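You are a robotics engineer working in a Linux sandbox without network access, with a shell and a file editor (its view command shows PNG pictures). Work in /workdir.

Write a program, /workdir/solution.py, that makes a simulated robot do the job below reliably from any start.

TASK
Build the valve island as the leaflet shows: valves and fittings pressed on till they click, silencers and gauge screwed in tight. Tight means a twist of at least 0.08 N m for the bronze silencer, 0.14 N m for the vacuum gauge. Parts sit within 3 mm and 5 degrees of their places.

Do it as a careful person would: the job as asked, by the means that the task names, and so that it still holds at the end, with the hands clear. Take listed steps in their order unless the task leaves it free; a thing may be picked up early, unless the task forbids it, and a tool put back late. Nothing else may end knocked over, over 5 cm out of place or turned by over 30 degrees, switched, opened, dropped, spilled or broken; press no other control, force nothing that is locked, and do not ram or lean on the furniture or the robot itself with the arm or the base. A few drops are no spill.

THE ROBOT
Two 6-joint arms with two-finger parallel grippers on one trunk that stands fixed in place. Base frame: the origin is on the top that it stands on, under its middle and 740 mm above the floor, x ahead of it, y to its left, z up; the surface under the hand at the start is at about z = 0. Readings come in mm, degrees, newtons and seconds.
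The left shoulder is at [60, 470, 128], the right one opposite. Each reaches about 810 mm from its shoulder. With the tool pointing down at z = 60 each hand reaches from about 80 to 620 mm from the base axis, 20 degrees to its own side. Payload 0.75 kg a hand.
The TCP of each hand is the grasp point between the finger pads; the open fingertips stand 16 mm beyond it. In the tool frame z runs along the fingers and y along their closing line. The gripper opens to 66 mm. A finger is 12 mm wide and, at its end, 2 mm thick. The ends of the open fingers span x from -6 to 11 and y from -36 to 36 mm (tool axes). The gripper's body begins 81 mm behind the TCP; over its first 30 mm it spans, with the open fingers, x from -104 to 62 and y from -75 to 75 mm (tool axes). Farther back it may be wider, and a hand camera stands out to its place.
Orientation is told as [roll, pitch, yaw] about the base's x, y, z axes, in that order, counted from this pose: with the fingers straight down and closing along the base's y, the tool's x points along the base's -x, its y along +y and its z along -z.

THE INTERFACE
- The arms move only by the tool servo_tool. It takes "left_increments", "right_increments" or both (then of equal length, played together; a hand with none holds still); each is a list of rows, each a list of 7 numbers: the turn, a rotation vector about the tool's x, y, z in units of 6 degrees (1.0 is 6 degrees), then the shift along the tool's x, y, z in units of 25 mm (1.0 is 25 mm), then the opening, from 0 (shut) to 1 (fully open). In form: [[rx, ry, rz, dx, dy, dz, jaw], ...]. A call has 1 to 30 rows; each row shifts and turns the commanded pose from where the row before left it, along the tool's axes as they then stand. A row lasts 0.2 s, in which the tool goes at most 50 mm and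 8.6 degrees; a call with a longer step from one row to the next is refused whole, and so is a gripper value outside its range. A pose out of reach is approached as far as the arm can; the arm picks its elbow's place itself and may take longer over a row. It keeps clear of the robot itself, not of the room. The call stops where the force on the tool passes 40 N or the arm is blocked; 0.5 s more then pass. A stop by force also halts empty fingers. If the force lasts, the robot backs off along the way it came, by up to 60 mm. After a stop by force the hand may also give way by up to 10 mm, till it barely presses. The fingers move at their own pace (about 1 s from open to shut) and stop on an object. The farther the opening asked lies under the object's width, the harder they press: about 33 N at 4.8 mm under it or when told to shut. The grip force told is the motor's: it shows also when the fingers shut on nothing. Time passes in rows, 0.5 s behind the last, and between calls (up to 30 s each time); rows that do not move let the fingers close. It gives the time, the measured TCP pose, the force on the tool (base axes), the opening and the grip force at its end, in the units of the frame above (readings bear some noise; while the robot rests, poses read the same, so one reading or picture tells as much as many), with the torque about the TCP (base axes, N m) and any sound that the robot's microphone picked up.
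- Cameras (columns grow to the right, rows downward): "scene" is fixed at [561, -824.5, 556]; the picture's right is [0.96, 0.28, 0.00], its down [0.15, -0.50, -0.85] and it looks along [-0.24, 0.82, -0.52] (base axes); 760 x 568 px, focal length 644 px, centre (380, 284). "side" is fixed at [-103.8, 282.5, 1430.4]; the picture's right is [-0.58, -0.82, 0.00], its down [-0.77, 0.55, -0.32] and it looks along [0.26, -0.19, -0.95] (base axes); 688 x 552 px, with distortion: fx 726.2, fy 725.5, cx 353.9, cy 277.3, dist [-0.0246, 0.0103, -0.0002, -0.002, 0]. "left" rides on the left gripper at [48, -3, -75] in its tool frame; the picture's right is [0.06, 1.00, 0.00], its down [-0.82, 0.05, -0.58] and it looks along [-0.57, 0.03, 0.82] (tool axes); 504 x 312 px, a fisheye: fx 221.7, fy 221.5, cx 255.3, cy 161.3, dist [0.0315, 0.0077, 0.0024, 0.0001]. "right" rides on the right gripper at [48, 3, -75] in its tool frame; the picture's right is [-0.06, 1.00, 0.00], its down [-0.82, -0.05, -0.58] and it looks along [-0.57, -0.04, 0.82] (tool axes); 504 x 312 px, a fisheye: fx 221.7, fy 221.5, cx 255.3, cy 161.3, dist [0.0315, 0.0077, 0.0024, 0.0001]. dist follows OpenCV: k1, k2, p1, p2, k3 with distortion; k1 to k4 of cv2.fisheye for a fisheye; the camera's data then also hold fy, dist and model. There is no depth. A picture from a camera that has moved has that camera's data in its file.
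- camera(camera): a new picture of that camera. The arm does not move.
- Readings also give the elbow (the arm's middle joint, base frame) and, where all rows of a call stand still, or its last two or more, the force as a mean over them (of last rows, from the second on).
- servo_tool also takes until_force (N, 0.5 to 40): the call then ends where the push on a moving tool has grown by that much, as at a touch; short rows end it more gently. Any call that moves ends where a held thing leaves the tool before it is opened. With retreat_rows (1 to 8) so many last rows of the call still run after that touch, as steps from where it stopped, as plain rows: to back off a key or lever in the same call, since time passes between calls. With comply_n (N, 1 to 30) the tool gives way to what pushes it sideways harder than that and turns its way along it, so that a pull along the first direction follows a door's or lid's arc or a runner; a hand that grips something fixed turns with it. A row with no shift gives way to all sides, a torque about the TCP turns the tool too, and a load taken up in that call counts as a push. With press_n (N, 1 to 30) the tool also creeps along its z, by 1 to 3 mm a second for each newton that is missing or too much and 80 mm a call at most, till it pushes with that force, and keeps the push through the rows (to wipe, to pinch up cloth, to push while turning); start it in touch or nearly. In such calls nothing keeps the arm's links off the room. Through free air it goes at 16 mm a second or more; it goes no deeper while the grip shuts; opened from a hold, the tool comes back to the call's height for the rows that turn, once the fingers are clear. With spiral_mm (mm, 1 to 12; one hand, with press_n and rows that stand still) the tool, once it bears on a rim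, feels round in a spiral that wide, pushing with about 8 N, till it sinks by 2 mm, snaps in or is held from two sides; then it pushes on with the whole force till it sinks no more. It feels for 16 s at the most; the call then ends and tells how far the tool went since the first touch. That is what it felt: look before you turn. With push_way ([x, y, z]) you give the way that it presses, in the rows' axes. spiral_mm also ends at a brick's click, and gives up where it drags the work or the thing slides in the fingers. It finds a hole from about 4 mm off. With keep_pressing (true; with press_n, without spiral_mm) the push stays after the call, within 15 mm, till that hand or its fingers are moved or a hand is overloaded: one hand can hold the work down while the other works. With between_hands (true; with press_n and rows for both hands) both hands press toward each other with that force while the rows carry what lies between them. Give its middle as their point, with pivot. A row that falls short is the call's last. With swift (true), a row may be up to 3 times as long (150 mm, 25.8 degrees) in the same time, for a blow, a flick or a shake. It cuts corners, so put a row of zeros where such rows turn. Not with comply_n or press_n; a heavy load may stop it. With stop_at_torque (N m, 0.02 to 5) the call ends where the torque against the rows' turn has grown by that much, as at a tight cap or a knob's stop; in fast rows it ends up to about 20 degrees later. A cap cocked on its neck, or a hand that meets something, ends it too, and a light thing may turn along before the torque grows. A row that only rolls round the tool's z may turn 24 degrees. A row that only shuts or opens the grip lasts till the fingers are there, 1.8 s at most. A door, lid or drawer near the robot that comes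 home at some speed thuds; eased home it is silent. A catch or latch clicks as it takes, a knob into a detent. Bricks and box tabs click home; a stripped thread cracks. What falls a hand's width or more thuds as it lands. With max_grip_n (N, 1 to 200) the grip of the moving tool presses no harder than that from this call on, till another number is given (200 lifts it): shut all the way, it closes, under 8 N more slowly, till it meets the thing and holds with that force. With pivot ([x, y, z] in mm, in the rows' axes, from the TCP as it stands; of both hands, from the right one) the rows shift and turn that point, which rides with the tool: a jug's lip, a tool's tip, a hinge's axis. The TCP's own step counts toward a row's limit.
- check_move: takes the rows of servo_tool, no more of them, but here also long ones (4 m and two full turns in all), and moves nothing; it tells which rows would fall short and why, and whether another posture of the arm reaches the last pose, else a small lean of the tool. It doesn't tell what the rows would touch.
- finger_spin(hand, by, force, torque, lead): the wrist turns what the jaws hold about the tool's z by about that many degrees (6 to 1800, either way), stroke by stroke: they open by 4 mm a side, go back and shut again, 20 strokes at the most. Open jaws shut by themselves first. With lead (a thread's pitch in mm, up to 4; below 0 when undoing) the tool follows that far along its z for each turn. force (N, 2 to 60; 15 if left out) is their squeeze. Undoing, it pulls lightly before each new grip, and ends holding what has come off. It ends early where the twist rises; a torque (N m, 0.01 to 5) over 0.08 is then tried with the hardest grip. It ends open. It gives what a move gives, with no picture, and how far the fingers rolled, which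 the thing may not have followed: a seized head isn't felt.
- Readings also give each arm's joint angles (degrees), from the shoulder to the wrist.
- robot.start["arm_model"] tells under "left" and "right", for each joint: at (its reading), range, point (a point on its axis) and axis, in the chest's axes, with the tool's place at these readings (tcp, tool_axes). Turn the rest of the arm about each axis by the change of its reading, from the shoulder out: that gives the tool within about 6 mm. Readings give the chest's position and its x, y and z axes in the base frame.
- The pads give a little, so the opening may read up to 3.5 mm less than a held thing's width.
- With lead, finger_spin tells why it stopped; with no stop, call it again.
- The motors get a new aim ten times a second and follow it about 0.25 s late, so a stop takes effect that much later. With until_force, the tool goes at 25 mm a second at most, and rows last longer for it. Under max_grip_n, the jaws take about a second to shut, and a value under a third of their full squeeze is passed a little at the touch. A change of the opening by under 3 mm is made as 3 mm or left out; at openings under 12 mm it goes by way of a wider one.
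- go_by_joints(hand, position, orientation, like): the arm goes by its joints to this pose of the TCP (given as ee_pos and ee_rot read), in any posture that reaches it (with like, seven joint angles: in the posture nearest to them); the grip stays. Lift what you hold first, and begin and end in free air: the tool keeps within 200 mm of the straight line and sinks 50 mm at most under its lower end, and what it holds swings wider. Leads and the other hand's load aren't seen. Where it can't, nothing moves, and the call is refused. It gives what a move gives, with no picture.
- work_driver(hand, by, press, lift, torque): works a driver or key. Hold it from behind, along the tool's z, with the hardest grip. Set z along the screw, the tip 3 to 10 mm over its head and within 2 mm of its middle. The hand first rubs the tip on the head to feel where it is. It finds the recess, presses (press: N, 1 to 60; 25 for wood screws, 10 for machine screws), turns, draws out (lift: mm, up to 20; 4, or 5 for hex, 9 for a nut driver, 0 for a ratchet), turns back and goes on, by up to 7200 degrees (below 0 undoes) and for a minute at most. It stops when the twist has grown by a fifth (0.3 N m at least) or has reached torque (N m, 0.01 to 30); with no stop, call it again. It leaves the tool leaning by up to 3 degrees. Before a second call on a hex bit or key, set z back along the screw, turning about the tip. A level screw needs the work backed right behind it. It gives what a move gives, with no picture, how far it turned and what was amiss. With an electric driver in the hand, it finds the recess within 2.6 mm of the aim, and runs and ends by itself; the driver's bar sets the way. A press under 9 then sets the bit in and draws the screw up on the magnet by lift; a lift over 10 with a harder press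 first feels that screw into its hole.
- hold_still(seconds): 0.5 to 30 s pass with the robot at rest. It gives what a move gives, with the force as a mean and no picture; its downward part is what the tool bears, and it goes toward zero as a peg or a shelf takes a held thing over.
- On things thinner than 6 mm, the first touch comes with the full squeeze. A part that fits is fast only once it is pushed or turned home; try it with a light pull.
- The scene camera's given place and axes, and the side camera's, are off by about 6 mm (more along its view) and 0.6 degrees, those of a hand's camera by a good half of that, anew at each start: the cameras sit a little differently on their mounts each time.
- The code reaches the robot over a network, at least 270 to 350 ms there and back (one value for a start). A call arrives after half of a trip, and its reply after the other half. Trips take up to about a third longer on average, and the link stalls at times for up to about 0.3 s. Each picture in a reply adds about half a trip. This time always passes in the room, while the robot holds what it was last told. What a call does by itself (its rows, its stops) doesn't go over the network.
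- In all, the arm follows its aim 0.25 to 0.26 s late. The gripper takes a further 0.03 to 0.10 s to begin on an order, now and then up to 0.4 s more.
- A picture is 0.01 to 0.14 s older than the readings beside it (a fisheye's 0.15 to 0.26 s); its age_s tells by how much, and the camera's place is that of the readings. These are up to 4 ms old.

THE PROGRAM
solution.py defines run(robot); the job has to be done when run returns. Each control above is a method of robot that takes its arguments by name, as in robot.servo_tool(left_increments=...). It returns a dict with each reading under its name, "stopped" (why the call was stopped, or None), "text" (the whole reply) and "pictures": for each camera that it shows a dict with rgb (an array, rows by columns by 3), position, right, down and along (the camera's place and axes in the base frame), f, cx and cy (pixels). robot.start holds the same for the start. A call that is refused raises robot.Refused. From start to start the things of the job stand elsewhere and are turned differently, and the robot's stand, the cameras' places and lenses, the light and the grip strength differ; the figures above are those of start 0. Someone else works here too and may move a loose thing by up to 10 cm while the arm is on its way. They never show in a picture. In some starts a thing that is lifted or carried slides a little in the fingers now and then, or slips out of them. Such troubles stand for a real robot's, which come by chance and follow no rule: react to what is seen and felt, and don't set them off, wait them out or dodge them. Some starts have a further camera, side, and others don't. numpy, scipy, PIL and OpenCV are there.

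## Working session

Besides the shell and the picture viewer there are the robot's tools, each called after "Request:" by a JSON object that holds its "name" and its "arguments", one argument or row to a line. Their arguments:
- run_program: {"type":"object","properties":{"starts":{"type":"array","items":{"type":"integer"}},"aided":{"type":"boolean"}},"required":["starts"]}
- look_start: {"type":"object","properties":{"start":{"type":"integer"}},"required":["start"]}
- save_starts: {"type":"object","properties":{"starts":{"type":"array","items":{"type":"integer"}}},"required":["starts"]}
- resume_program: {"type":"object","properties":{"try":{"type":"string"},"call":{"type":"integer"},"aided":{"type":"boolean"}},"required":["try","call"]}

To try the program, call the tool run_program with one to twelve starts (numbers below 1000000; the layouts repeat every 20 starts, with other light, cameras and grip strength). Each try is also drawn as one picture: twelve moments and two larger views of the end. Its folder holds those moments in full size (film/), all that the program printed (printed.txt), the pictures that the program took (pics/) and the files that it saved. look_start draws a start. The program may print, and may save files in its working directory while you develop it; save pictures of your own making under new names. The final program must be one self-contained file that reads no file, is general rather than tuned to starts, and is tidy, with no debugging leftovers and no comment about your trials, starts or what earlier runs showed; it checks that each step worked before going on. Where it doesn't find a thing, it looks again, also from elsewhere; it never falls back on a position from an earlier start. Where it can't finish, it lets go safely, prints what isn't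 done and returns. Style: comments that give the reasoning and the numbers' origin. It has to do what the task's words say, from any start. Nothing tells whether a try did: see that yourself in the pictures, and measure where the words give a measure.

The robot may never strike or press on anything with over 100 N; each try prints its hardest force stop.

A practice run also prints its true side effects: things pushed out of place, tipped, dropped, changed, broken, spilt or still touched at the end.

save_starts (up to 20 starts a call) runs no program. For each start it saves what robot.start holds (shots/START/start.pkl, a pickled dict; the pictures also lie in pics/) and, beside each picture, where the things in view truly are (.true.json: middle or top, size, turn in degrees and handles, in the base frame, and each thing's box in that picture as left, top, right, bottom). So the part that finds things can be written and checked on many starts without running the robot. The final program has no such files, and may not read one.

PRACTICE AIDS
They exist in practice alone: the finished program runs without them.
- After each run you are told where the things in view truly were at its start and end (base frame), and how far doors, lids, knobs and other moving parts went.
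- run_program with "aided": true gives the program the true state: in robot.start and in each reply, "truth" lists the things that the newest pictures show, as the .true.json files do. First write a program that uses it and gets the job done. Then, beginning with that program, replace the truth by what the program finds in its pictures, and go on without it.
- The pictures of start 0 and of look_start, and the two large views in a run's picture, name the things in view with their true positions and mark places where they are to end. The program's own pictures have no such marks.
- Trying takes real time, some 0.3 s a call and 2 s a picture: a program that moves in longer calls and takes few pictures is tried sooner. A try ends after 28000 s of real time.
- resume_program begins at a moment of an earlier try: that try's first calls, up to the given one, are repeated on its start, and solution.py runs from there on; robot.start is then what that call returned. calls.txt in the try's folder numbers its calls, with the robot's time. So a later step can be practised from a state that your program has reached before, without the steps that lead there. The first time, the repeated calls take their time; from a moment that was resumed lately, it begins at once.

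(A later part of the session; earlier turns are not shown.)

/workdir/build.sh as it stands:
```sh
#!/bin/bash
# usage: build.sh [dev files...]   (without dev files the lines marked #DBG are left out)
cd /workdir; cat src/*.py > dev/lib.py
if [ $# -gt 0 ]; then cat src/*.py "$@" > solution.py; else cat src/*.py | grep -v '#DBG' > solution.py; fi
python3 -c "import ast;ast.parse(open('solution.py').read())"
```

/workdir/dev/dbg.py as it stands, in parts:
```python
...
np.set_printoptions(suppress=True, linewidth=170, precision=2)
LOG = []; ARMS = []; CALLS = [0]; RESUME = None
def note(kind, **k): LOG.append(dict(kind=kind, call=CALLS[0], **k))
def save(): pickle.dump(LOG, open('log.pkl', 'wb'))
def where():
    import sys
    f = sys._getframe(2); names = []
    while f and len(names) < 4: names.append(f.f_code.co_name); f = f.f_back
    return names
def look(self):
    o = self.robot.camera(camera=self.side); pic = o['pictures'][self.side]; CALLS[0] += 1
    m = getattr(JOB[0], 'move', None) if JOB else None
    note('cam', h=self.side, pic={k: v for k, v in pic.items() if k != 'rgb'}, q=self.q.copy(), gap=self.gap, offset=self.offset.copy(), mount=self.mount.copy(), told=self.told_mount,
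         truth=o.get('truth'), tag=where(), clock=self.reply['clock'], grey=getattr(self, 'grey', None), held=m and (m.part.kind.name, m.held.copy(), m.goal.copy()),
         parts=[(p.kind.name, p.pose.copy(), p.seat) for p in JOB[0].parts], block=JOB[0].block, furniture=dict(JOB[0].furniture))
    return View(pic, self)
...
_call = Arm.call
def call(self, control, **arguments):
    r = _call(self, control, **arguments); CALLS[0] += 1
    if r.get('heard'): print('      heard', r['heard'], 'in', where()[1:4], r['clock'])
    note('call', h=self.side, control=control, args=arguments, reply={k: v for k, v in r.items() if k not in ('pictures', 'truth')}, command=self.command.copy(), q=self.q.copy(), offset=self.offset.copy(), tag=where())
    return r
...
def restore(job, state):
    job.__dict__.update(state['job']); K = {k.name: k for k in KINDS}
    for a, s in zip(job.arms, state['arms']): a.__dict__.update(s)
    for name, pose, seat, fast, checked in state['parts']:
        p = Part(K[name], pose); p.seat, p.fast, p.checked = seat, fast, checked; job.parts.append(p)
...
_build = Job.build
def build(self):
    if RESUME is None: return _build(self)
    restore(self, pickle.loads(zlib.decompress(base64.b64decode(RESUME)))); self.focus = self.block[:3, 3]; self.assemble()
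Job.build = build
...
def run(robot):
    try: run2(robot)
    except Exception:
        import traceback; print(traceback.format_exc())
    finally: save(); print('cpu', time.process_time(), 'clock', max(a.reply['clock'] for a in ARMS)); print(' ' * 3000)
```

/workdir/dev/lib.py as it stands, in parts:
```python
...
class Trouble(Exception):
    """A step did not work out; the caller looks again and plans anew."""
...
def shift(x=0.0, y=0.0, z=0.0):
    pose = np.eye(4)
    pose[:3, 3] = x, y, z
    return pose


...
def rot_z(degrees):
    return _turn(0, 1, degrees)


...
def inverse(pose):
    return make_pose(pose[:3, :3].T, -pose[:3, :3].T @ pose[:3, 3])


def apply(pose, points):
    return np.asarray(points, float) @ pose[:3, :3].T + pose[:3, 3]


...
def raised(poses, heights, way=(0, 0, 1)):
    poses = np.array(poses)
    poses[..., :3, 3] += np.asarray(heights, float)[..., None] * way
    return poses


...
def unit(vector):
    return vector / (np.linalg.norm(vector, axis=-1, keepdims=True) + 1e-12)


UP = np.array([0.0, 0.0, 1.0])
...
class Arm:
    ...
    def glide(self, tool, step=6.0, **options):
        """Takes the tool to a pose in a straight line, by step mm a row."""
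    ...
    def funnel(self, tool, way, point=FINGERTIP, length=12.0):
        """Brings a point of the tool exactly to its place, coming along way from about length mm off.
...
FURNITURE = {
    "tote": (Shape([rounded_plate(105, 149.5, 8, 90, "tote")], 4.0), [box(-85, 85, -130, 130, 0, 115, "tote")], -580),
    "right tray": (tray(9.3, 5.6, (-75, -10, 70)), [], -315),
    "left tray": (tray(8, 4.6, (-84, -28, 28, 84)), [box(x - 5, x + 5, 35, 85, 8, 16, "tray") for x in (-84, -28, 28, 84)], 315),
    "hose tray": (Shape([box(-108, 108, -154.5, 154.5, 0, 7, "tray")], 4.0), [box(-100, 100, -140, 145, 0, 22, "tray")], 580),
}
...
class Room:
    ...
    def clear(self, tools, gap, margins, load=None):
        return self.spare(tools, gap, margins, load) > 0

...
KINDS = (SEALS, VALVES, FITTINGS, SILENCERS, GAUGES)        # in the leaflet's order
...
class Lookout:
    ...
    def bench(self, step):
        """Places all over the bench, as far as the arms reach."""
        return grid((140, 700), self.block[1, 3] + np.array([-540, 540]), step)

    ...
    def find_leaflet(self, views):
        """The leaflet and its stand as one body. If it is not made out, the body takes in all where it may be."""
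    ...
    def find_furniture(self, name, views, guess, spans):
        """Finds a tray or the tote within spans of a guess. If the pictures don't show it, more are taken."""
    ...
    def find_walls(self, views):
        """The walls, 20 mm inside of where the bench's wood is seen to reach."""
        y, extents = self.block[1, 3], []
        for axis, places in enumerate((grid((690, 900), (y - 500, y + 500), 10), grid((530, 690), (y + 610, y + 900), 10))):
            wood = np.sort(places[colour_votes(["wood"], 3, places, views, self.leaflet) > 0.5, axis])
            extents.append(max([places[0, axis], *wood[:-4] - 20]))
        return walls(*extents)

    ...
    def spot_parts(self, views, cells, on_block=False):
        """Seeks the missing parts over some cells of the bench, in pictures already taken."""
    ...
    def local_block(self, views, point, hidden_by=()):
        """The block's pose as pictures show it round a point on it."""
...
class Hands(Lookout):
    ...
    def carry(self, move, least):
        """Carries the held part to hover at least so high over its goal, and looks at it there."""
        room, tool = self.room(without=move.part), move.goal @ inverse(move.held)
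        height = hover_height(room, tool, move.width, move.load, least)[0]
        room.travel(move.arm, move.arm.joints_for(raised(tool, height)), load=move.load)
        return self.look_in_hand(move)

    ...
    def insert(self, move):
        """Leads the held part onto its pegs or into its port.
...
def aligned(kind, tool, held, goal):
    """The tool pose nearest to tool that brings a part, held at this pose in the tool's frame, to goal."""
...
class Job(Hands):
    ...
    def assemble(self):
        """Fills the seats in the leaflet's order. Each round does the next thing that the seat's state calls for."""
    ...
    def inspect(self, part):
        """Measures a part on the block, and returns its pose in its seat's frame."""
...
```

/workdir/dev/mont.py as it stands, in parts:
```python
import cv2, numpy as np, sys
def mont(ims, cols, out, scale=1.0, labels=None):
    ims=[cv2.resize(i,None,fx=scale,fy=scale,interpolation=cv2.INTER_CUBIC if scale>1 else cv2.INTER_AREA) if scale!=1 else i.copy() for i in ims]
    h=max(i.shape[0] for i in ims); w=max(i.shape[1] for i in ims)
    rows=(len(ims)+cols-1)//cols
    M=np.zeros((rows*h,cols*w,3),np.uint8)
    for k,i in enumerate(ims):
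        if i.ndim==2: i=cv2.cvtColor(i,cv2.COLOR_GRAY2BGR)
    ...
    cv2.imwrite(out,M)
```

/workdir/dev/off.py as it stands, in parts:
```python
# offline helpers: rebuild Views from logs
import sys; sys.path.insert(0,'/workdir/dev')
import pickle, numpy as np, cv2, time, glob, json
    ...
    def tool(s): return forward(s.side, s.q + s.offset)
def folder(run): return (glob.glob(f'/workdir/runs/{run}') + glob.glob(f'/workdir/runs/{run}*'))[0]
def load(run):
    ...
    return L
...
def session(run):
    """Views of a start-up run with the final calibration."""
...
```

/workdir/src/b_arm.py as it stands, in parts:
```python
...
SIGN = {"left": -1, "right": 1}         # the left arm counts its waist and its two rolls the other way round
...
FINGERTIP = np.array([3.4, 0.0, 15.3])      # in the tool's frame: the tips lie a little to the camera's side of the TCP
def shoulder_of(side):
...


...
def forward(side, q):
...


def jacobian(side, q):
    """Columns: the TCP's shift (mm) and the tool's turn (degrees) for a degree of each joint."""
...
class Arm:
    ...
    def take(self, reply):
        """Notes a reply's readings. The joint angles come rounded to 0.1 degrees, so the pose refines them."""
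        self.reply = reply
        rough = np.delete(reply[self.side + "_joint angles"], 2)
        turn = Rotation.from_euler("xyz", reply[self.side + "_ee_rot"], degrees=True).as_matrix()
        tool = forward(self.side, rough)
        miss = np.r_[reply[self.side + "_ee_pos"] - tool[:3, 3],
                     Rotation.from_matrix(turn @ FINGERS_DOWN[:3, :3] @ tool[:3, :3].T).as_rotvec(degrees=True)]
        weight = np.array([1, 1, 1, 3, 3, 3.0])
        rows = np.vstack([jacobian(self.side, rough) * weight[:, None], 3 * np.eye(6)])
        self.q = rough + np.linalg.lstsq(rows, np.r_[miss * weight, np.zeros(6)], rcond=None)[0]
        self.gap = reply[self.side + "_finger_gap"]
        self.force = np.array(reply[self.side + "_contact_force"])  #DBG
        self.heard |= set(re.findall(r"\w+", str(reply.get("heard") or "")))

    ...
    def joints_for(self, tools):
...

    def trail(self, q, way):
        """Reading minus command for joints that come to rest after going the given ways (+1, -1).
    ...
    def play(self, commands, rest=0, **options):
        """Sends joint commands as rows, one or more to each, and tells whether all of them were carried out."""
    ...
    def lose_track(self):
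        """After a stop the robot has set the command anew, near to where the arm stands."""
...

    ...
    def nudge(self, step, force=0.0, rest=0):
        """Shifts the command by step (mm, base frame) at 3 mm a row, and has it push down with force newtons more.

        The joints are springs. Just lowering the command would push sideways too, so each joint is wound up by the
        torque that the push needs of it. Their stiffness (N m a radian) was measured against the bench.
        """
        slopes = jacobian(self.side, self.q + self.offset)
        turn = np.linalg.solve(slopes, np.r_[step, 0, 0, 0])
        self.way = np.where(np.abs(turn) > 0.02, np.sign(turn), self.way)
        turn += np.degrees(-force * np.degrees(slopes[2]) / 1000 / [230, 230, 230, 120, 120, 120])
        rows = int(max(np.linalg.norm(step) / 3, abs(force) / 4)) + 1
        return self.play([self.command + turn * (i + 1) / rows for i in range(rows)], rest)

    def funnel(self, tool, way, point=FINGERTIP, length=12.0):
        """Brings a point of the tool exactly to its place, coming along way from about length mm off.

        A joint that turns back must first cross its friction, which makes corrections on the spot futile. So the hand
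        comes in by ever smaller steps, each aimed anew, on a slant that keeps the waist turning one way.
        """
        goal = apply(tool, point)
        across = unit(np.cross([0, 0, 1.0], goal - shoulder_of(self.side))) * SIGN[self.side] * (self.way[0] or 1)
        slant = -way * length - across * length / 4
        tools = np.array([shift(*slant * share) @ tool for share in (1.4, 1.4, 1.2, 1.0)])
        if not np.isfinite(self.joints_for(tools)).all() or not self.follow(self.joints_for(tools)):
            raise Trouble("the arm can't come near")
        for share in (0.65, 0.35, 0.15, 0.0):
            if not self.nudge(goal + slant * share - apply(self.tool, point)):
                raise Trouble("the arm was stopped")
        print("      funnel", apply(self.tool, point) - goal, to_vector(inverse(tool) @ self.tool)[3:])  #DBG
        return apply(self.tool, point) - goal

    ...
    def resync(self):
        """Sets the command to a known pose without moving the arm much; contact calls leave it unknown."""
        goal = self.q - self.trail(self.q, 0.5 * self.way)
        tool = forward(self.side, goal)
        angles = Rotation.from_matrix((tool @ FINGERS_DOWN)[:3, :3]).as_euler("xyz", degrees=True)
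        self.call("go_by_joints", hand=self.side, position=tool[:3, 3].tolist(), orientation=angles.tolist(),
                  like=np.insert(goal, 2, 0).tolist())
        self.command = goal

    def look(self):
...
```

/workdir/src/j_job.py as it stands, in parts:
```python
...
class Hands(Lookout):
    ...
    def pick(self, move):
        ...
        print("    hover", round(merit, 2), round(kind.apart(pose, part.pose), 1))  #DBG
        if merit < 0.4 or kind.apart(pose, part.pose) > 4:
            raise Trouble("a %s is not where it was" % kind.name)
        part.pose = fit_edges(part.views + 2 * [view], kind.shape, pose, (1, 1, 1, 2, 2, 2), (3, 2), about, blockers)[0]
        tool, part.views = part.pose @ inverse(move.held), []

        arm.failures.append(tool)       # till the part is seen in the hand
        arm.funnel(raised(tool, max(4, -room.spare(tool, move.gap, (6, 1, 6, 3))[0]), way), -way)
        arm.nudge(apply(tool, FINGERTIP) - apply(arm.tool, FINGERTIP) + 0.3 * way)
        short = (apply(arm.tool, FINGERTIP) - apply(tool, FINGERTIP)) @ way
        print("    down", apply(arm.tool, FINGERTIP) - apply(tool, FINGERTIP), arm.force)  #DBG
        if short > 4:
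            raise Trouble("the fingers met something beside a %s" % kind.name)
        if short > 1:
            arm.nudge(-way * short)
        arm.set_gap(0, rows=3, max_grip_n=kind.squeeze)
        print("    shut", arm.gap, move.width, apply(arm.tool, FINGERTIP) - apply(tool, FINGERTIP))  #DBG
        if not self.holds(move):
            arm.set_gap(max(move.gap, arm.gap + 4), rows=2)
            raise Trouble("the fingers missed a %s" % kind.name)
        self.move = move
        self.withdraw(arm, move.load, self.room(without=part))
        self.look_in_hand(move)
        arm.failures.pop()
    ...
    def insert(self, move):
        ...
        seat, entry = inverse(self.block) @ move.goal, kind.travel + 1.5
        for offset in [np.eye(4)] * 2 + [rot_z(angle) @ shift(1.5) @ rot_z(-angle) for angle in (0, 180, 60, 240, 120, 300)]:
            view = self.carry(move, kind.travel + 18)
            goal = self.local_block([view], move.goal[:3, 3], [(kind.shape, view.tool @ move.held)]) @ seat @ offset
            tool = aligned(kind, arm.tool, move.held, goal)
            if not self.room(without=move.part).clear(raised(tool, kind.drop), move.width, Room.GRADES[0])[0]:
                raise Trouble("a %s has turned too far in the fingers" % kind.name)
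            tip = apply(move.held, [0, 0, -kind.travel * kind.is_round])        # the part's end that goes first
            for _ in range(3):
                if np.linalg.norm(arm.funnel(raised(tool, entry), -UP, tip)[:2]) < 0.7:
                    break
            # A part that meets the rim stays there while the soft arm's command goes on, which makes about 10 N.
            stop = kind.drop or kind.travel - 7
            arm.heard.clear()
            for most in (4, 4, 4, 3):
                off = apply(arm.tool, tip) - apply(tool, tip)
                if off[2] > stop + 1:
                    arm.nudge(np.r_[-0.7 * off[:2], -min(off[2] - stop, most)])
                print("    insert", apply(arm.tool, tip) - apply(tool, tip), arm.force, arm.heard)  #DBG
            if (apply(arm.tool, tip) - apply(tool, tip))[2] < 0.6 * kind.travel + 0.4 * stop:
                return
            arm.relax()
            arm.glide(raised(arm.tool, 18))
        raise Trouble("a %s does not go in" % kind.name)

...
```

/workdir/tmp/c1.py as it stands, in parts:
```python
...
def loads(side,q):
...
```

View /workdir/tmp/a.png

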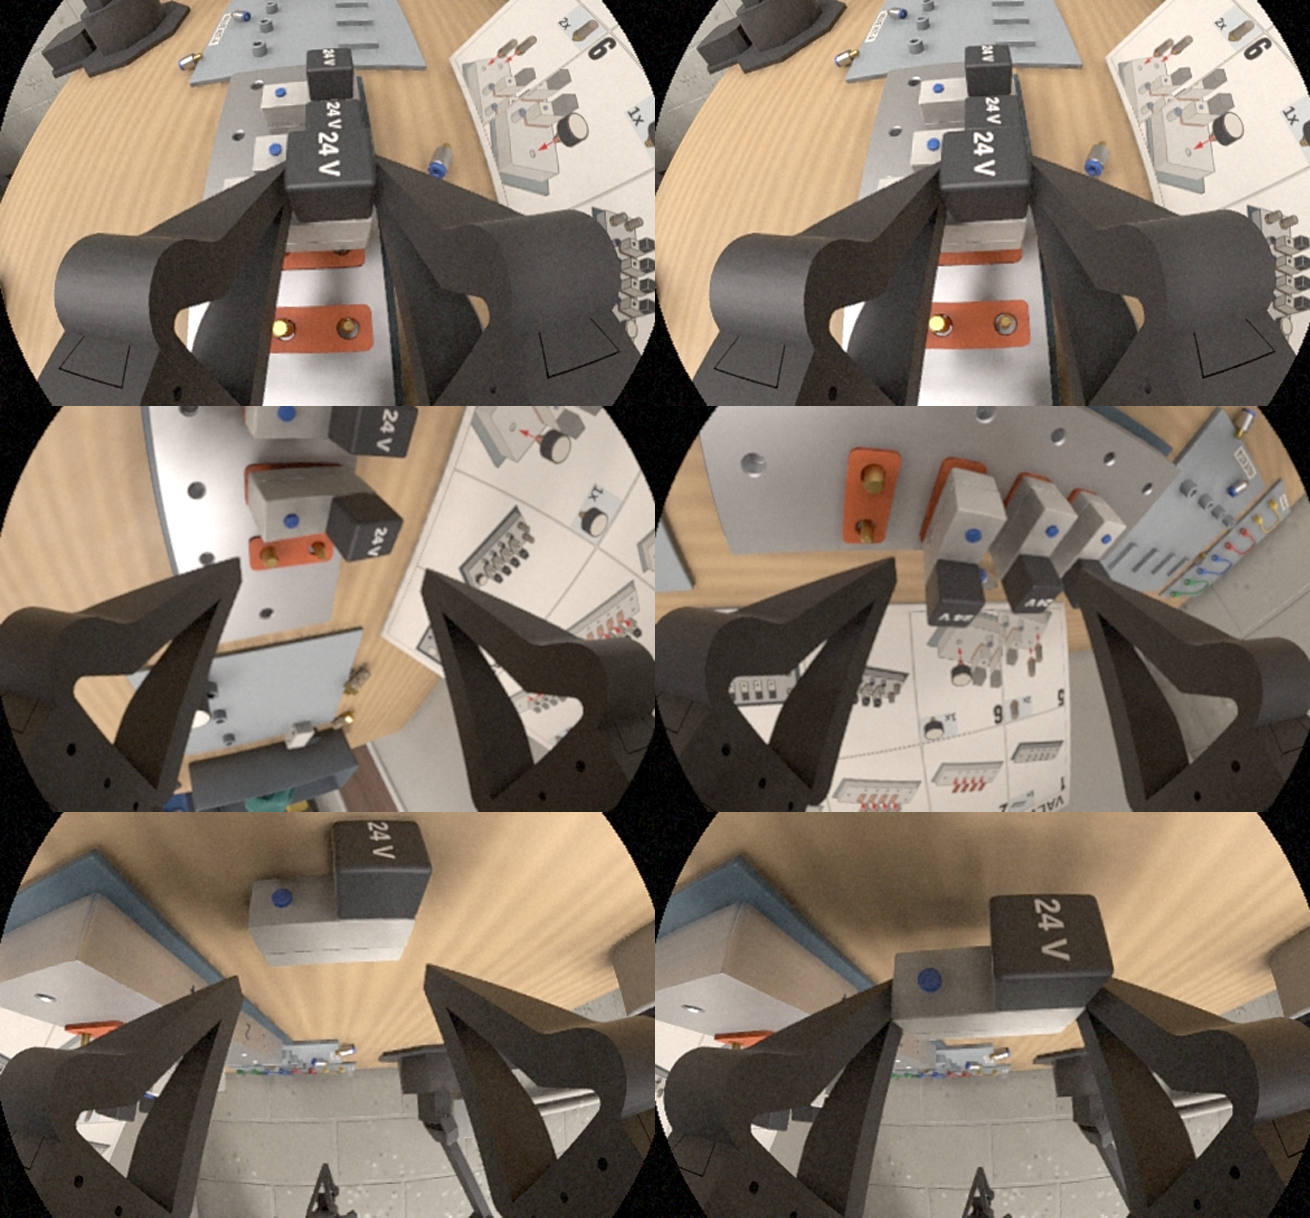

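```bash
cd /workdir && cat > dev/mkstates.py <<'E'
# offline: survey state for every recorded session -> tmp/states_<part>.pkl ; usage: mkstates.py PART(0|1)
import sys; sys.path.insert(0,'/workdir/dev')
from off import *
import io, contextlib, os
runs = sorted(os.path.basename(d) for p in ('014_*', '015_*') for d in glob.glob('/workdir/runs/' + p))
out = {}
for run in runs[int(sys.argv[1])::2]:
    V, block, arms, truth = session(run)
    job = Job.__new__(Job); job.arms = [arms['left'], arms['right']]
    job.parts, job.furniture, job.block, job.walls, job.unseen = [], {}, block, [], 130.0
    job.look_at = lambda *a, **k: []
    with contextlib.redirect_stdout(io.StringIO()):
        job.leaflet = [job.find_leaflet(V)]
        for name in FURNITURE: job.find_furniture(name, V, shift(360, block[1, 3] + FURNITURE[name][2]) @ rot_z(-90), (60, 60, 14))
        job.walls, job.unseen = job.find_walls(V), 0.0
        job.spot_parts(V, job.bench(4))
    n = int(run.split('start')[1])
    out[n] = dict(f=V[[v.arm.side for v in V].index('left')].focal[0], job={k: getattr(job, k) for k in ('furniture', 'block', 'leaflet', 'walls', 'unseen')},
                  arms=[{k: getattr(a, k) for k in ('offset', 'mount', 'grey')} for a in job.arms], parts=[(p.kind.name, p.pose, None, False, False) for p in job.parts])
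    print(run, len(job.parts), out[n]['f'], flush=True)
pickle.dump(out, open('/workdir/tmp/states_%s.pkl' % sys.argv[1], 'wb'))
E
./build.sh dev/dbg.py; (python3 dev/mkstates.py 0 > tmp/s0.txt 2>&1 &) ; (python3 dev/mkstates.py 1 > tmp/s1.txt 2>&1 &); sleep 100; cat tmp/s0.txt tmp/s1.txt
```

```text
014_start21 15 221.7
014_start23 15 221.7
014_start22 15 221.7
014_start24 15 221.7
```

```bash
cd /workdir && python3 - <<'E'
def sub(f, a, b, n=1):
    s=open(f).read(); assert s.count(a)>=1, (f,a); open(f,'w').write(s.replace(a,b,n))
sub('src/b_arm.py','''        turn = np.linalg.solve(slopes, np.r_[step, 0, 0, 0])
        self.way = np.where(np.abs(turn) > 0.02, np.sign(turn), self.way)
''','''        turn = np.linalg.solve(slopes, np.r_[step, 0, 0, 0])
        way = np.sign(turn) * (np.abs(turn) > 0.03)
        # A joint first has to cross what is left of its friction. That is known only to some tenths of a degree.
        turn += way * np.maximum(way * (self.q - self.command - self.trail(self.q, way)) - [0.12, 0.35, 0.35, 0.3, 0.3, 0.3], 0)
        self.way = np.where(way, way, self.way)
''')
sub('src/b_arm.py','''        across = unit(np.cross([0, 0, 1.0], goal - shoulder_of(self.side))) * SIGN[self.side] * (self.way[0] or 1)
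        slant = -way * length - across * length / 4
        tools = np.array([shift(*slant * share) @ tool for share in (1.4, 1.4, 1.2, 1.0)])
''','''        slants = np.array([length * (np.array([x, y, 0]) / 4 - way) for x, y in unit(np.indices((5, 5)).reshape(2, -1).T - 2.0)])
        turns = np.linalg.solve(jacobian(self.side, self.joints_for(tool) + self.offset), np.c_[slants, 0 * slants].T)
        slant = slants[np.argmax(np.nan_to_num(np.abs(turns[:3].T) * [2, 1, 1]).min(1))]
        tools = np.array([shift(*slant * share) @ tool for share in (1.4, 1.4, 1.2, 1.0)])
        self.resync()
''')
sub('src/b_arm.py','''        comes in by ever smaller steps, each aimed anew, on a slant that keeps the waist turning one way.''','''        comes in by ever smaller steps, each aimed anew, on the slant that best keeps the three big joints turning.''')
sub('src/b_arm.py','''        """Sets the command to a known pose without moving the arm much; contact calls leave it unknown."""
        goal = self.q - self.trail(self.q, 0.5 * self.way)
        tool = forward(self.side, goal)
''','''        """Gives the command anew, as a whole. Summed up from many rows, it strays by some millimetres."""
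        tool = forward(self.side, self.command)
''')
sub('src/b_arm.py','''                  like=np.insert(goal, 2, 0).tolist())
        self.command = goal
''','''                  like=np.insert(self.command, 2, 0).tolist())

    def seek(self, width, force):
        """Has the robot feel for a hole in a spiral of this width, and press on with force once it has found it."""
        down = (-forward(self.side, self.command)[2, :3]).tolist()
        self.play([], 2, press_n=force, spiral_mm=width, push_way=down)
        print("    seek", [l for l in self.reply["text"].split("\\n") if not l.startswith(("left", "right", "chest"))])  #DBG
        self.lose_track()
''')
sub('src/j_job.py','''        arm.nudge(apply(tool, FINGERTIP) - apply(arm.tool, FINGERTIP) + 0.3 * way)
        short = (apply(arm.tool, FINGERTIP) - apply(tool, FINGERTIP)) @ way
        print("    down", apply(arm.tool, FINGERTIP) - apply(tool, FINGERTIP), arm.force)  #DBG
        if short > 4:
            raise Trouble("the fingers met something beside a %s" % kind.name)
        if short > 1:
            arm.nudge(-way * short)
''','''        for _ in range(3):
            arm.nudge(apply(tool, FINGERTIP) - apply(arm.tool, FINGERTIP) + 0.3 * way)
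            short = (apply(arm.tool, FINGERTIP) - apply(tool, FINGERTIP)) @ way
            print("    down", apply(arm.tool, FINGERTIP) - apply(tool, FINGERTIP), arm.force)  #DBG
            if short < 1.2 or arm.force[2] > 7:
                break
        if short > 3.5:
            raise Trouble("the fingers met something beside a %s" % kind.name)
''')
sub('src/b_arm.py','''        self.force = np.array(reply[self.side + "_contact_force"])  #DBG''','''        self.force = np.array(reply[self.side + "_contact_force"])''')
sub('dev/dbg.py','''    r = _call(self, control, **arguments); CALLS[0] += 1
''','''    if self.reply['clock'] > CAP[0]: raise SystemError('time cap')
    r = _call(self, control, **arguments); CALLS[0] += 1
''')
sub('dev/dbg.py','RESUME = None\n','RESUME = None; CAP = [3000]; STATES = None; ONLY = None\n')
sub('dev/dbg.py','''    if RESUME is None: return _build(self)
''','''    if STATES:
        key = np.r_[self.robot.start['left_ee_pos'], self.robot.start['right_ee_pos']]
        states = pickle.loads(zlib.decompress(base64.b64decode(STATES)))
        n = min(states, key=lambda n: np.abs(states[n]['key'] - key).max()); print('cached', n, np.abs(states[n]['key'] - key).max())
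        restore(self, states[n]); self.focus = self.block[:3, 3]
        for a in self.arms: a.resync()
        if ONLY: self.is_done = lambda kind, number, old=self.is_done: (KINDS.index(kind), number) not in ONLY or old(kind, number)
        return self.assemble()
    if RESUME is None: return _build(self)
''')
sub('dev/dbg.py','''import traceback; print(traceback.format_exc())''','''import traceback; print(traceback.format_exc()[-900:])''')
E
sleep 240; cat tmp/s0.txt tmp/s1.txt | wc -l; python3 - <<'E'
import sys; sys.path.insert(0,'dev')
from off import *
for r in ('014_start24','017_start4','015_start31'):
    L=load(r); print([ (e['start']['left_ee_pos'], e['start']['right_ee_pos']) for e in L if e['kind']=='start'])
E
```

```text
19
[([334.3, 117.3, 222.8], [323.5, -144.5, 224.1])]
[([318.4, 155.9, 259.1], [269.2, -108.4, 279.4])]
[([316.4, 159.7, 224.1], [321.5, -148.1, 224.1])]
```

```bash
cd /workdir && cat tmp/s0.txt tmp/s1.txt | awk '{printf "%s:%s ", $1, $2}'; cat > dev/mkstates2.py <<'E'
import sys; sys.path.insert(0,'/workdir/dev')
from off import *
import base64, zlib
S = {**pickle.load(open('/workdir/tmp/states_0.pkl','rb')), **pickle.load(open('/workdir/tmp/states_1.pkl','rb'))}
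def key(L): s=[e for e in L if e['kind']=='start'][0]['start']; return np.r_[s['left_ee_pos'], s['right_ee_pos']]
for n in S: S[n]['key'] = key(load(sorted(glob.glob('/workdir/runs/01[45]_start%d' % n))[-1].split('/')[-1]))
for n in (0, 4, 9):
    L = load('017_start%d' % n); s = [e for e in L if e['kind']=='state'][0]['state']
    s['arms'] = [{k: a[k] for k in ('offset','mount','grey')} for a in s['arms']]; s['key'] = key(L); S[n] = s
open('/workdir/dev/states.py','w').write('STATES = %r\n' % base64.b64encode(zlib.compress(pickle.dumps(S))).decode())
print(sorted(S))
E
python3 dev/mkstates2.py; cat > dev/e11.py <<'E'

ONLY = {(2, 0), (2, 1), (2, 2), (2, 3), (3, 0), (3, 1)}; CAP[0] = 620
def insert(self, move):
    arm, kind = move.arm, move.part.kind
    seat, entry = inverse(self.block) @ move.goal, kind.travel + 1.5
    mode = sum(p.seat is not None for p in self.parts)
    for attempt in range(3):
        view = self.carry(move, kind.travel + 18)
        goal = self.local_block([view], move.goal[:3, 3], [(kind.shape, view.tool @ move.held)]) @ seat
        tool = aligned(kind, arm.tool, move.held, goal)
        tip = apply(move.held, [0, 0, -kind.travel * kind.is_round])
        for _ in range(2):
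            if np.linalg.norm(arm.funnel(raised(tool, entry), -UP, tip)[:2]) < 1.5:
                break
        arm.heard.clear()
        force = 24 if mode % 2 == 0 and not kind.twist else 8
        t = arm.reply['clock']; width = 2 + attempt + (mode // 2 == 1) * 2
        arm.seek(width, force)
        off = apply(arm.tool, tip) - apply(tool, tip)
        print("    SEEK", force, width, 't %.1f' % (arm.reply['clock'] - t), off, arm.force, arm.heard, 'q', arm.q.round())
        arm.command = arm.q - arm.trail(arm.q, np.zeros(6)); arm.resync()
        print("    after", apply(arm.tool, tip) - apply(tool, tip), arm.force)
        if off[2] < kind.travel - 3.5:
            return
        arm.glide(raised(arm.tool, 18))
    raise Trouble("a %s does not go in" % kind.name)
Job.insert = insert
def push(self, arm, most):
    for force in range(3, most + 10, 3):
        if "snap" in arm.heard or arm.force[2] > most or not arm.nudge(0 * UP, 3, rest=1):
            break
    print("    push", force, arm.force, arm.heard)
    return "snap" in arm.heard
Job.push = push
def screw(self, part): self.inspect(part); part.fast = part.checked = True
Job.screw = screw
Job.missing = lambda self, kind: (len(kind.seats) - sum(part.kind is kind for part in self.parts))
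E
./build.sh dev/dbg.py dev/states.py dev/e11.py
```

```text
014_start21:15 014_start23:15 014_start25:15 Traceback:(most File:"/workdir/dev/mkstates.py", job.leaflet:= ~~~~~~~~~~~~~~~~^^^: File:"/workdir/dev/lib.py", return:self.leaflet[0] ^^^^^^^^^^^^: AttributeError::'Job' 014_start22:15 014_start24:15 014_start26:15 014_start28:15 014_start30:15 015_start31:15 015_start33:15 015_start36:15 015_start38:15 Traceback (most recent call last):
  File "/workdir/dev/mkstates2.py", line 4, in <module>
    S = {**pickle.load(open('/workdir/tmp/states_0.pkl','rb')), **pickle.load(open('/workdir/tmp/states_1.pkl','rb'))}
                       ~~~~^^^^^^^^^^^^^^^^^^^^^^^^^^^^^^^^^^
FileNotFoundError: [Errno 2] No such file or directory: '/workdir/tmp/states_0.pkl'
cat: dev/states.py: No such file or directory
```

```bash
cd /workdir && ls -d runs/01[45]* | sed 's/runs.//' | tr '\n' ' '; sed -i "s/^for run in runs\[int(sys.argv\[1\])::2\]:/for run in [r for r in runs[int(sys.argv[1]) % 2::2] if r != '014_start27'][int(sys.argv[1]) \/\/ 2::2]:/" dev/mkstates.py && sed -i "s/^    job.look_at = .*/    job.look_at = lambda *a, **k: []; job.leaflet = [slabs((0, block[0, 3] + 85, 840, block[1, 3] - 260, block[1, 3] + 260), (270, block[0, 3] + 240, 840, block[1, 3] - 260, block[1, 3] + 260))]/" dev/mkstates.py && (python3 dev/mkstates.py 0 > tmp/s0.txt 2>&1 &) ; python3 dev/mkstates.py 2 > tmp/s2.txt 2>&1; sleep 45; cat tmp/s0.txt tmp/s2.txt | awk '{printf "%s:%s ", $1, $2}'; ls tmp/states_*
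```

```text
014_start21 014_start22 014_start23 014_start24 014_start25 014_start26 014_start27 014_start28 014_start29 014_start30 015_start27 015_start31 015_start32 015_start33 015_start34 015_start36 015_start37 015_start38 015_start39 014_start21:15 014_start25:15 015_start27:15 015_start34:15 014_start23:15 014_start29:15 015_start32:15 015_start37:15 tmp/states_1.pkl
tmp/states_2.pkl
```

```bash
cd /workdir && sleep 20; ls tmp/states_*; sed -i "s/^S = {.*/S = {n: s for f in glob.glob('\/workdir\/tmp\/states_*.pkl') for n, s in pickle.load(open(f, 'rb')).items()}/" dev/mkstates2.py && python3 dev/mkstates2.py && ./build.sh dev/dbg.py dev/states.py dev/e11.py
```

```text
tmp/states_0.pkl
tmp/states_1.pkl
tmp/states_2.pkl
[0, 4, 9, 21, 22, 23, 24, 25, 26, 27, 28, 29, 30, 31, 32, 33, 34, 36, 37, 38, 39]
```

Request:
{"name": "run_program", "arguments": {
  "starts": [0,4,9,21,23,26],
  "aided": true
}}

```text
start 0: the program ran to its end; ended at 621 s after 284 calls; force stops 0; side effects: island silencer1 is still touched; picture: runs/019_start0/film.png
truly, at the start (base frame, mm): manifold block middle [401.0, 42.0, 25.0], turned -88.0 degrees; valve seal middle [430.0, 433.0, 18.0], turned -90.0 degrees; valve seal middle [430.0, 377.0, 18.0], turned -90.0 degrees; valve seal middle [430.0, 321.0, 18.0], turned -90.0 degrees; valve seal middle [430.0, 265.0, 18.0], turned -90.0 degrees; solenoid valve middle [386.0, -184.0, 19.0], turned 108.0 degrees; push-in fitting middle [524.0, 449.0, 8.0], turned -91.0 degrees; solenoid valve middle [509.0, -233.0, 18.0], turned 0.0 degrees; push-in fitting middle [483.0, 252.0, 16.0], turned 174.0 degrees; solenoid valve middle [255.0, -334.0, 19.0], turned 99.0 degrees; push-in fitting middle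 [486.0, 345.0, 16.0], turned -112.0 degrees; solenoid valve middle [216.0, -250.0, 15.0], turned 180.0 degrees; push-in fitting middle [258.0, 304.0, 16.0], turned -142.0 degrees; bronze silencer middle [240.0, -172.0, 18.0], turned 76.0 degrees; bronze silencer middle [304.0, -169.0, 18.0], turned 170.0 degrees; vacuum gauge middle [532.0, -374.0, 21.0], turned 90.0 degrees
truly, at the end (base frame, mm): manifold block middle [401.0, 42.0, 25.0], turned -88.0 degrees; valve seal middle [430.0, 433.0, 18.0], turned -90.0 degrees; valve seal middle [430.0, 377.0, 18.0], turned -90.0 degrees; valve seal middle [430.0, 321.0, 18.0], turned -90.0 degrees; valve seal middle [430.0, 265.0, 18.0], turned -90.0 degrees; solenoid valve middle [386.0, -184.0, 19.0], turned 108.0 degrees; push-in fitting middle [368.0, -25.0, 41.0], turned -175.0 degrees; solenoid valve middle [509.0, -233.0, 18.0], turned 0.0 degrees; push-in fitting middle [362.0, 107.0, 41.0], turned -172.0 degrees; solenoid valve middle [255.0, -334.0, 19.0], turned 98.0 degrees; push-in fitting middle [366.0, 19.0, 41.0], turned -161.0 degrees; solenoid valve middle [216.0, -250.0, 15.0], turned 180.0 degrees; push-in fitting middle [364.0, 63.0, 41.0], turned -152.0 degrees; bronze silencer middle [240.0, -172.0, 18.0], turned 76.0 degrees; bronze silencer middle [228.0, -7.0, 38.0], turned 143.0 degrees; vacuum gauge middle [532.0, -374.0, 21.0], turned 90.0 degrees

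start 4: the program ran to its end; ended at 622 s after 314 calls; force stops 0; side effects: none; picture: runs/019_start4/film.png
truly, at the start (base frame, mm): manifold block middle [403.0, -11.0, 25.0], turned -90.0 degrees; valve seal middle [427.0, 383.0, 18.0], turned -95.0 degrees; valve seal middle [421.0, 327.0, 18.0], turned -95.0 degrees; valve seal middle [416.0, 272.0, 18.0], turned -95.0 degrees; valve seal middle [411.0, 216.0, 18.0], turned -95.0 degrees; solenoid valve middle [486.0, -416.0, 17.0], turned 0.0 degrees; push-in fitting middle [478.0, 374.0, 16.0], turned 120.0 degrees; solenoid valve middle [249.0, -248.0, 19.0], turned 5.0 degrees; push-in fitting middle [228.0, 131.0, 8.0], turned -69.0 degrees; solenoid valve middle [396.0, -411.0, 19.0], turned -90.0 degrees; push-in fitting middle [226.0, 203.0, 16.0], turned -48.0 degrees; solenoid valve middle [379.0, -242.0, 19.0], turned 61.0 degrees; push-in fitting middle [473.0, 228.0, 16.0], turned 156.0 degrees; bronze silencer middle [231.0, -357.0, 18.0], turned 111.0 degrees; bronze silencer middle [235.0, -304.0, 18.0], turned -108.0 degrees; vacuum gauge middle [314.0, -372.0, 29.0], turned -56.0 degrees
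truly, at the end (base frame, mm): manifold block middle [403.0, -11.0, 25.0], turned -90.0 degrees; valve seal middle [428.0, 382.0, 18.0], turned -96.0 degrees; valve seal middle [422.0, 326.0, 18.0], turned -96.0 degrees; valve seal middle [417.0, 271.0, 18.0], turned -96.0 degrees; valve seal middle [411.0, 215.0, 18.0], turned -96.0 degrees; solenoid valve middle [486.0, -416.0, 17.0], turned 0.0 degrees; push-in fitting middle [367.0, -76.0, 41.0], turned 70.0 degrees; solenoid valve middle [249.0, -248.0, 19.0], turned 5.0 degrees; push-in fitting middle [368.0, 56.0, 41.0], turned -143.0 degrees; solenoid valve middle [396.0, -411.0, 19.0], turned -88.0 degrees; push-in fitting middle [367.0, 12.0, 41.0], turned 143.0 degrees; solenoid valve middle [379.0, -242.0, 19.0], turned 59.0 degrees; push-in fitting middle [367.0, -32.0, 41.0], turned 54.0 degrees; bronze silencer middle [432.0, 111.0, 53.0], turned 113.0 degrees; bronze silencer middle [235.0, -305.0, 18.0], turned -108.0 degrees; vacuum gauge middle [314.0, -372.0, 29.0], turned -56.0 degrees

start 9: the program ran to its end; ended at 622 s after 314 calls; force stops 0; side effects: none; picture: runs/019_start9/film.png
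truly, at the start (base frame, mm): manifold block middle [368.0, 100.0, 25.0], turned -89.0 degrees; valve seal middle [430.0, 483.0, 18.0], turned -90.0 degrees; valve seal middle [430.0, 427.0, 18.0], turned -90.0 degrees; valve seal middle [430.0, 371.0, 18.0], turned -90.0 degrees; valve seal middle [430.0, 315.0, 18.0], turned -90.0 degrees; solenoid valve middle [412.0, -115.0, 19.0], turned -3.0 degrees; push-in fitting middle [403.0, 541.0, 8.0], turned -145.0 degrees; solenoid valve middle [414.0, -194.0, 35.0], turned -90.0 degrees; push-in fitting middle [232.0, 322.0, 10.0], turned -174.0 degrees; solenoid valve middle [203.0, -240.0, 16.0], turned 180.0 degrees; push-in fitting middle [276.0, 410.0, 16.0], turned 144.0 degrees; solenoid valve middle [427.0, -336.0, 19.0], turned -64.0 degrees; push-in fitting middle [484.0, 156.0, 8.0], turned 59.0 degrees; bronze silencer middle [492.0, -206.0, 16.0], turned 127.0 degrees; bronze silencer middle [504.0, -339.0, 10.0], turned -49.0 degrees; vacuum gauge middle [283.0, -137.0, 29.0], turned -131.0 degrees
truly, at the end (base frame, mm): manifold block middle [368.0, 100.0, 25.0], turned -89.0 degrees; valve seal middle [430.0, 483.0, 18.0], turned -90.0 degrees; valve seal middle [431.0, 427.0, 18.0], turned -90.0 degrees; valve seal middle [431.0, 371.0, 18.0], turned -90.0 degrees; valve seal middle [431.0, 315.0, 18.0], turned -90.0 degrees; solenoid valve middle [412.0, -115.0, 19.0], turned -3.0 degrees; push-in fitting middle [330.0, 165.0, 41.0], turned -10.0 degrees; solenoid valve middle [414.0, -194.0, 35.0], turned -90.0 degrees; push-in fitting middle [331.0, 121.0, 41.0], turned 174.0 degrees; solenoid valve middle [203.0, -240.0, 16.0], turned 180.0 degrees; push-in fitting middle [333.0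, 33.0, 41.0], turned -143.0 degrees; solenoid valve middle [427.0, -336.0, 19.0], turned -64.0 degrees; push-in fitting middle [332.0, 77.0, 41.0], turned -167.0 degrees; bronze silencer middle [242.0, 12.0, 10.0], turned 149.0 degrees; bronze silencer middle [504.0, -339.0, 10.0], turned -49.0 degrees; vacuum gauge middle [283.0, -137.0, 29.0], turned -131.0 degrees

start 21: the program ran to its end; ended at 630 s after 313 calls; force stops 0; side effects: none; picture: runs/019_start21/film.png
truly, at the start (base frame, mm): manifold block middle [417.0, 74.0, 25.0], turned -91.0 degrees; valve seal middle [414.0, 491.0, 18.0], turned -87.0 degrees; valve seal middle [418.0, 435.0, 18.0], turned -87.0 degrees; valve seal middle [421.0, 379.0, 18.0], turned -87.0 degrees; valve seal middle [425.0, 323.0, 18.0], turned -87.0 degrees; solenoid valve middle [487.0, -238.0, 19.0], turned 62.0 degrees; push-in fitting middle [239.0, 319.0, 16.0], turned 80.0 degrees; solenoid valve middle [532.0, -348.0, 14.0], turned -17.0 degrees; push-in fitting middle [275.0, 422.0, 16.0], turned 30.0 degrees; solenoid valve middle [240.0, -346.0, 19.0], turned -90.0 degrees; push-in fitting middle [278.0, 488.0, 16.0], turned 9.0 degrees; solenoid valve middle [492.0, -167.0, 19.0], turned 2.0 degrees; push-in fitting middle [354.0, 333.0, 16.0], turned -163.0 degrees; bronze silencer middle [289.0, -214.0, 18.0], turned -17.0 degrees; bronze silencer middle [214.0, -184.0, 10.0], turned 166.0 degrees; vacuum gauge middle [417.0, -322.0, 29.0], turned 1.0 degrees
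truly, at the end (base frame, mm): manifold block middle [417.0, 74.0, 25.0], turned -91.0 degrees; valve seal middle [415.0, 492.0, 18.0], turned -87.0 degrees; valve seal middle [418.0, 436.0, 18.0], turned -87.0 degrees; valve seal middle [421.0, 380.0, 18.0], turned -87.0 degrees; valve seal middle [425.0, 324.0, 18.0], turned -87.0 degrees; solenoid valve middle [487.0, -238.0, 19.0], turned 62.0 degrees; push-in fitting middle [382.0, 96.0, 41.0], turned -161.0 degrees; solenoid valve middle [532.0, -348.0, 14.0], turned -17.0 degrees; push-in fitting middle [383.0, 140.0, 41.0], turned 118.0 degrees; solenoid valve middle [240.0, -346.0, 19.0], turned -90.0 degrees; push-in fitting middle [381.0, 52.0, 41.0], turned -154.0 degrees; solenoid valve middle [492.0, -167.0, 19.0], turned 2.0 degrees; push-in fitting middle [380.0, 8.0, 41.0], turned -163.0 degrees; bronze silencer middle [289.0, -214.0, 18.0], turned -17.0 degrees; bronze silencer middle [214.0, -184.0, 10.0], turned 166.0 degrees; vacuum gauge middle [417.0, -322.0, 29.0], turned 1.0 degrees

start 23: the program ran to its end; ended at 417 s after 191 calls; force stops 0; side effects: none; picture: runs/019_start23/film.png
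truly, at the start (base frame, mm): manifold block middle [367.0, -7.0, 25.0], turned -84.0 degrees; valve seal middle [430.0, 383.0, 18.0], turned -90.0 degrees; valve seal middle [430.0, 327.0, 18.0], turned -90.0 degrees; valve seal middle [430.0, 271.0, 18.0], turned -90.0 degrees; valve seal middle [430.0, 215.0, 18.0], turned -90.0 degrees; solenoid valve middle [218.0, -358.0, 17.0], turned -179.0 degrees; push-in fitting middle [338.0, 201.0, 16.0], turned 96.0 degrees; solenoid valve middle [430.0, -351.0, 19.0], turned 46.0 degrees; push-in fitting middle [248.0, 171.0, 10.0], turned -114.0 degrees; solenoid valve middle [515.0, -327.0, 15.0], turned 1.0 degrees; push-in fitting middle [296.0, 447.0, 8.0], turned 80.0 degrees; solenoid valve middle [214.0, -263.0, 17.0], turned -179.0 degrees; push-in fitting middle [237.0, 443.0, 8.0], turned -49.0 degrees; bronze silencer middle [376.0, -431.0, 18.0], turned 85.0 degrees; bronze silencer middle [425.0, -232.0, 18.0], turned -23.0 degrees; vacuum gauge middle [520.0, -422.0, 21.0], turned -136.0 degrees
truly, at the end (base frame, mm): manifold block middle [367.0, -7.0, 25.0], turned -84.0 degrees; valve seal middle [430.0, 383.0, 18.0], turned -90.0 degrees; valve seal middle [430.0, 327.0, 18.0], turned -90.0 degrees; valve seal middle [430.0, 271.0, 18.0], turned -90.0 degrees; valve seal middle [430.0, 215.0, 18.0], turned -90.0 degrees; solenoid valve middle [218.0, -358.0, 17.0], turned -179.0 degrees; push-in fitting middle [339.0, -77.0, 41.0], turned 164.0 degrees; solenoid valve middle [430.0, -351.0, 19.0], turned 46.0 degrees; push-in fitting middle [334.0, -33.0, 41.0], turned -176.0 degrees; solenoid valve middle [515.0, -327.0, 15.0], turned 1.0 degrees; push-in fitting middle [296.0, 447.0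, 8.0], turned 80.0 degrees; solenoid valve middle [214.0, -263.0, 17.0], turned -179.0 degrees; push-in fitting middle [329.0, 11.0, 41.0], turned 50.0 degrees; bronze silencer middle [376.0, -431.0, 18.0], turned 85.0 degrees; bronze silencer middle [425.0, -232.0, 18.0], turned -23.0 degrees; vacuum gauge middle [520.0, -422.0, 21.0], turned -136.0 degrees

start 26: the program ran to its end; ended at 621 s after 316 calls; force stops 0; side effects: island fitting2 is still touched; island fitting2 does not stay where it was left; picture: runs/019_start26/film.png
truly, at the start (base frame, mm): manifold block middle [401.0, -15.0, 25.0], turned -91.0 degrees; valve seal middle [427.0, 392.0, 18.0], turned -92.0 degrees; valve seal middle [425.0, 336.0, 18.0], turned -92.0 degrees; valve seal middle [424.0, 280.0, 18.0], turned -92.0 degrees; valve seal middle [422.0, 224.0, 18.0], turned -92.0 degrees; solenoid valve middle [346.0, -366.0, 19.0], turned 86.0 degrees; push-in fitting middle [508.0, 399.0, 8.0], turned 21.0 degrees; solenoid valve middle [450.0, -305.0, 19.0], turned 73.0 degrees; push-in fitting middle [477.0, 273.0, 16.0], turned 115.0 degrees; solenoid valve middle [595.0, -359.0, 11.0], turned 77.0 degrees; push-in fitting middle [221.0, 354.0, 8.0], turned -177.0 degrees; solenoid valve middle [202.0, -335.0, 15.0], turned 176.0 degrees; push-in fitting middle [477.0, 181.0, 14.0], turned -70.0 degrees; bronze silencer middle [237.0, -283.0, 18.0], turned -49.0 degrees; bronze silencer middle [346.0, -466.0, 10.0], turned -71.0 degrees; vacuum gauge middle [324.0, -218.0, 29.0], turned 101.0 degrees
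truly, at the end (base frame, mm): manifold block middle [401.0, -15.0, 25.0], turned -91.0 degrees; valve seal middle [428.0, 393.0, 18.0], turned -92.0 degrees; valve seal middle [427.0, 337.0, 18.0], turned -92.0 degrees; valve seal middle [425.0, 281.0, 18.0], turned -92.0 degrees; valve seal middle [423.0, 225.0, 18.0], turned -92.0 degrees; solenoid valve middle [346.0, -366.0, 19.0], turned 86.0 degrees; push-in fitting middle [365.0, 7.0, 41.0], turned -159.0 degrees; solenoid valve middle [450.0, -305.0, 19.0], turned 73.0 degrees; push-in fitting middle [364.0, -81.0, 41.0], turned -176.0 degrees; solenoid valve middle [595.0, -359.0, 11.0], turned 77.0 degrees; push-in fitting middle [367.0, 53.0, 61.0], turned 24.0 degrees; solenoid valve middle [202.0, -335.0, 15.0], turned 176.0 degrees; push-in fitting middle [365.0, -37.0, 41.0], turned 119.0 degrees; bronze silencer middle [237.0, -283.0, 18.0], turned -49.0 degrees; bronze silencer middle [346.0, -466.0, 10.0], turned -71.0 degrees; vacuum gauge middle [324.0, -218.0, 29.0], turned 101.0 degrees
```

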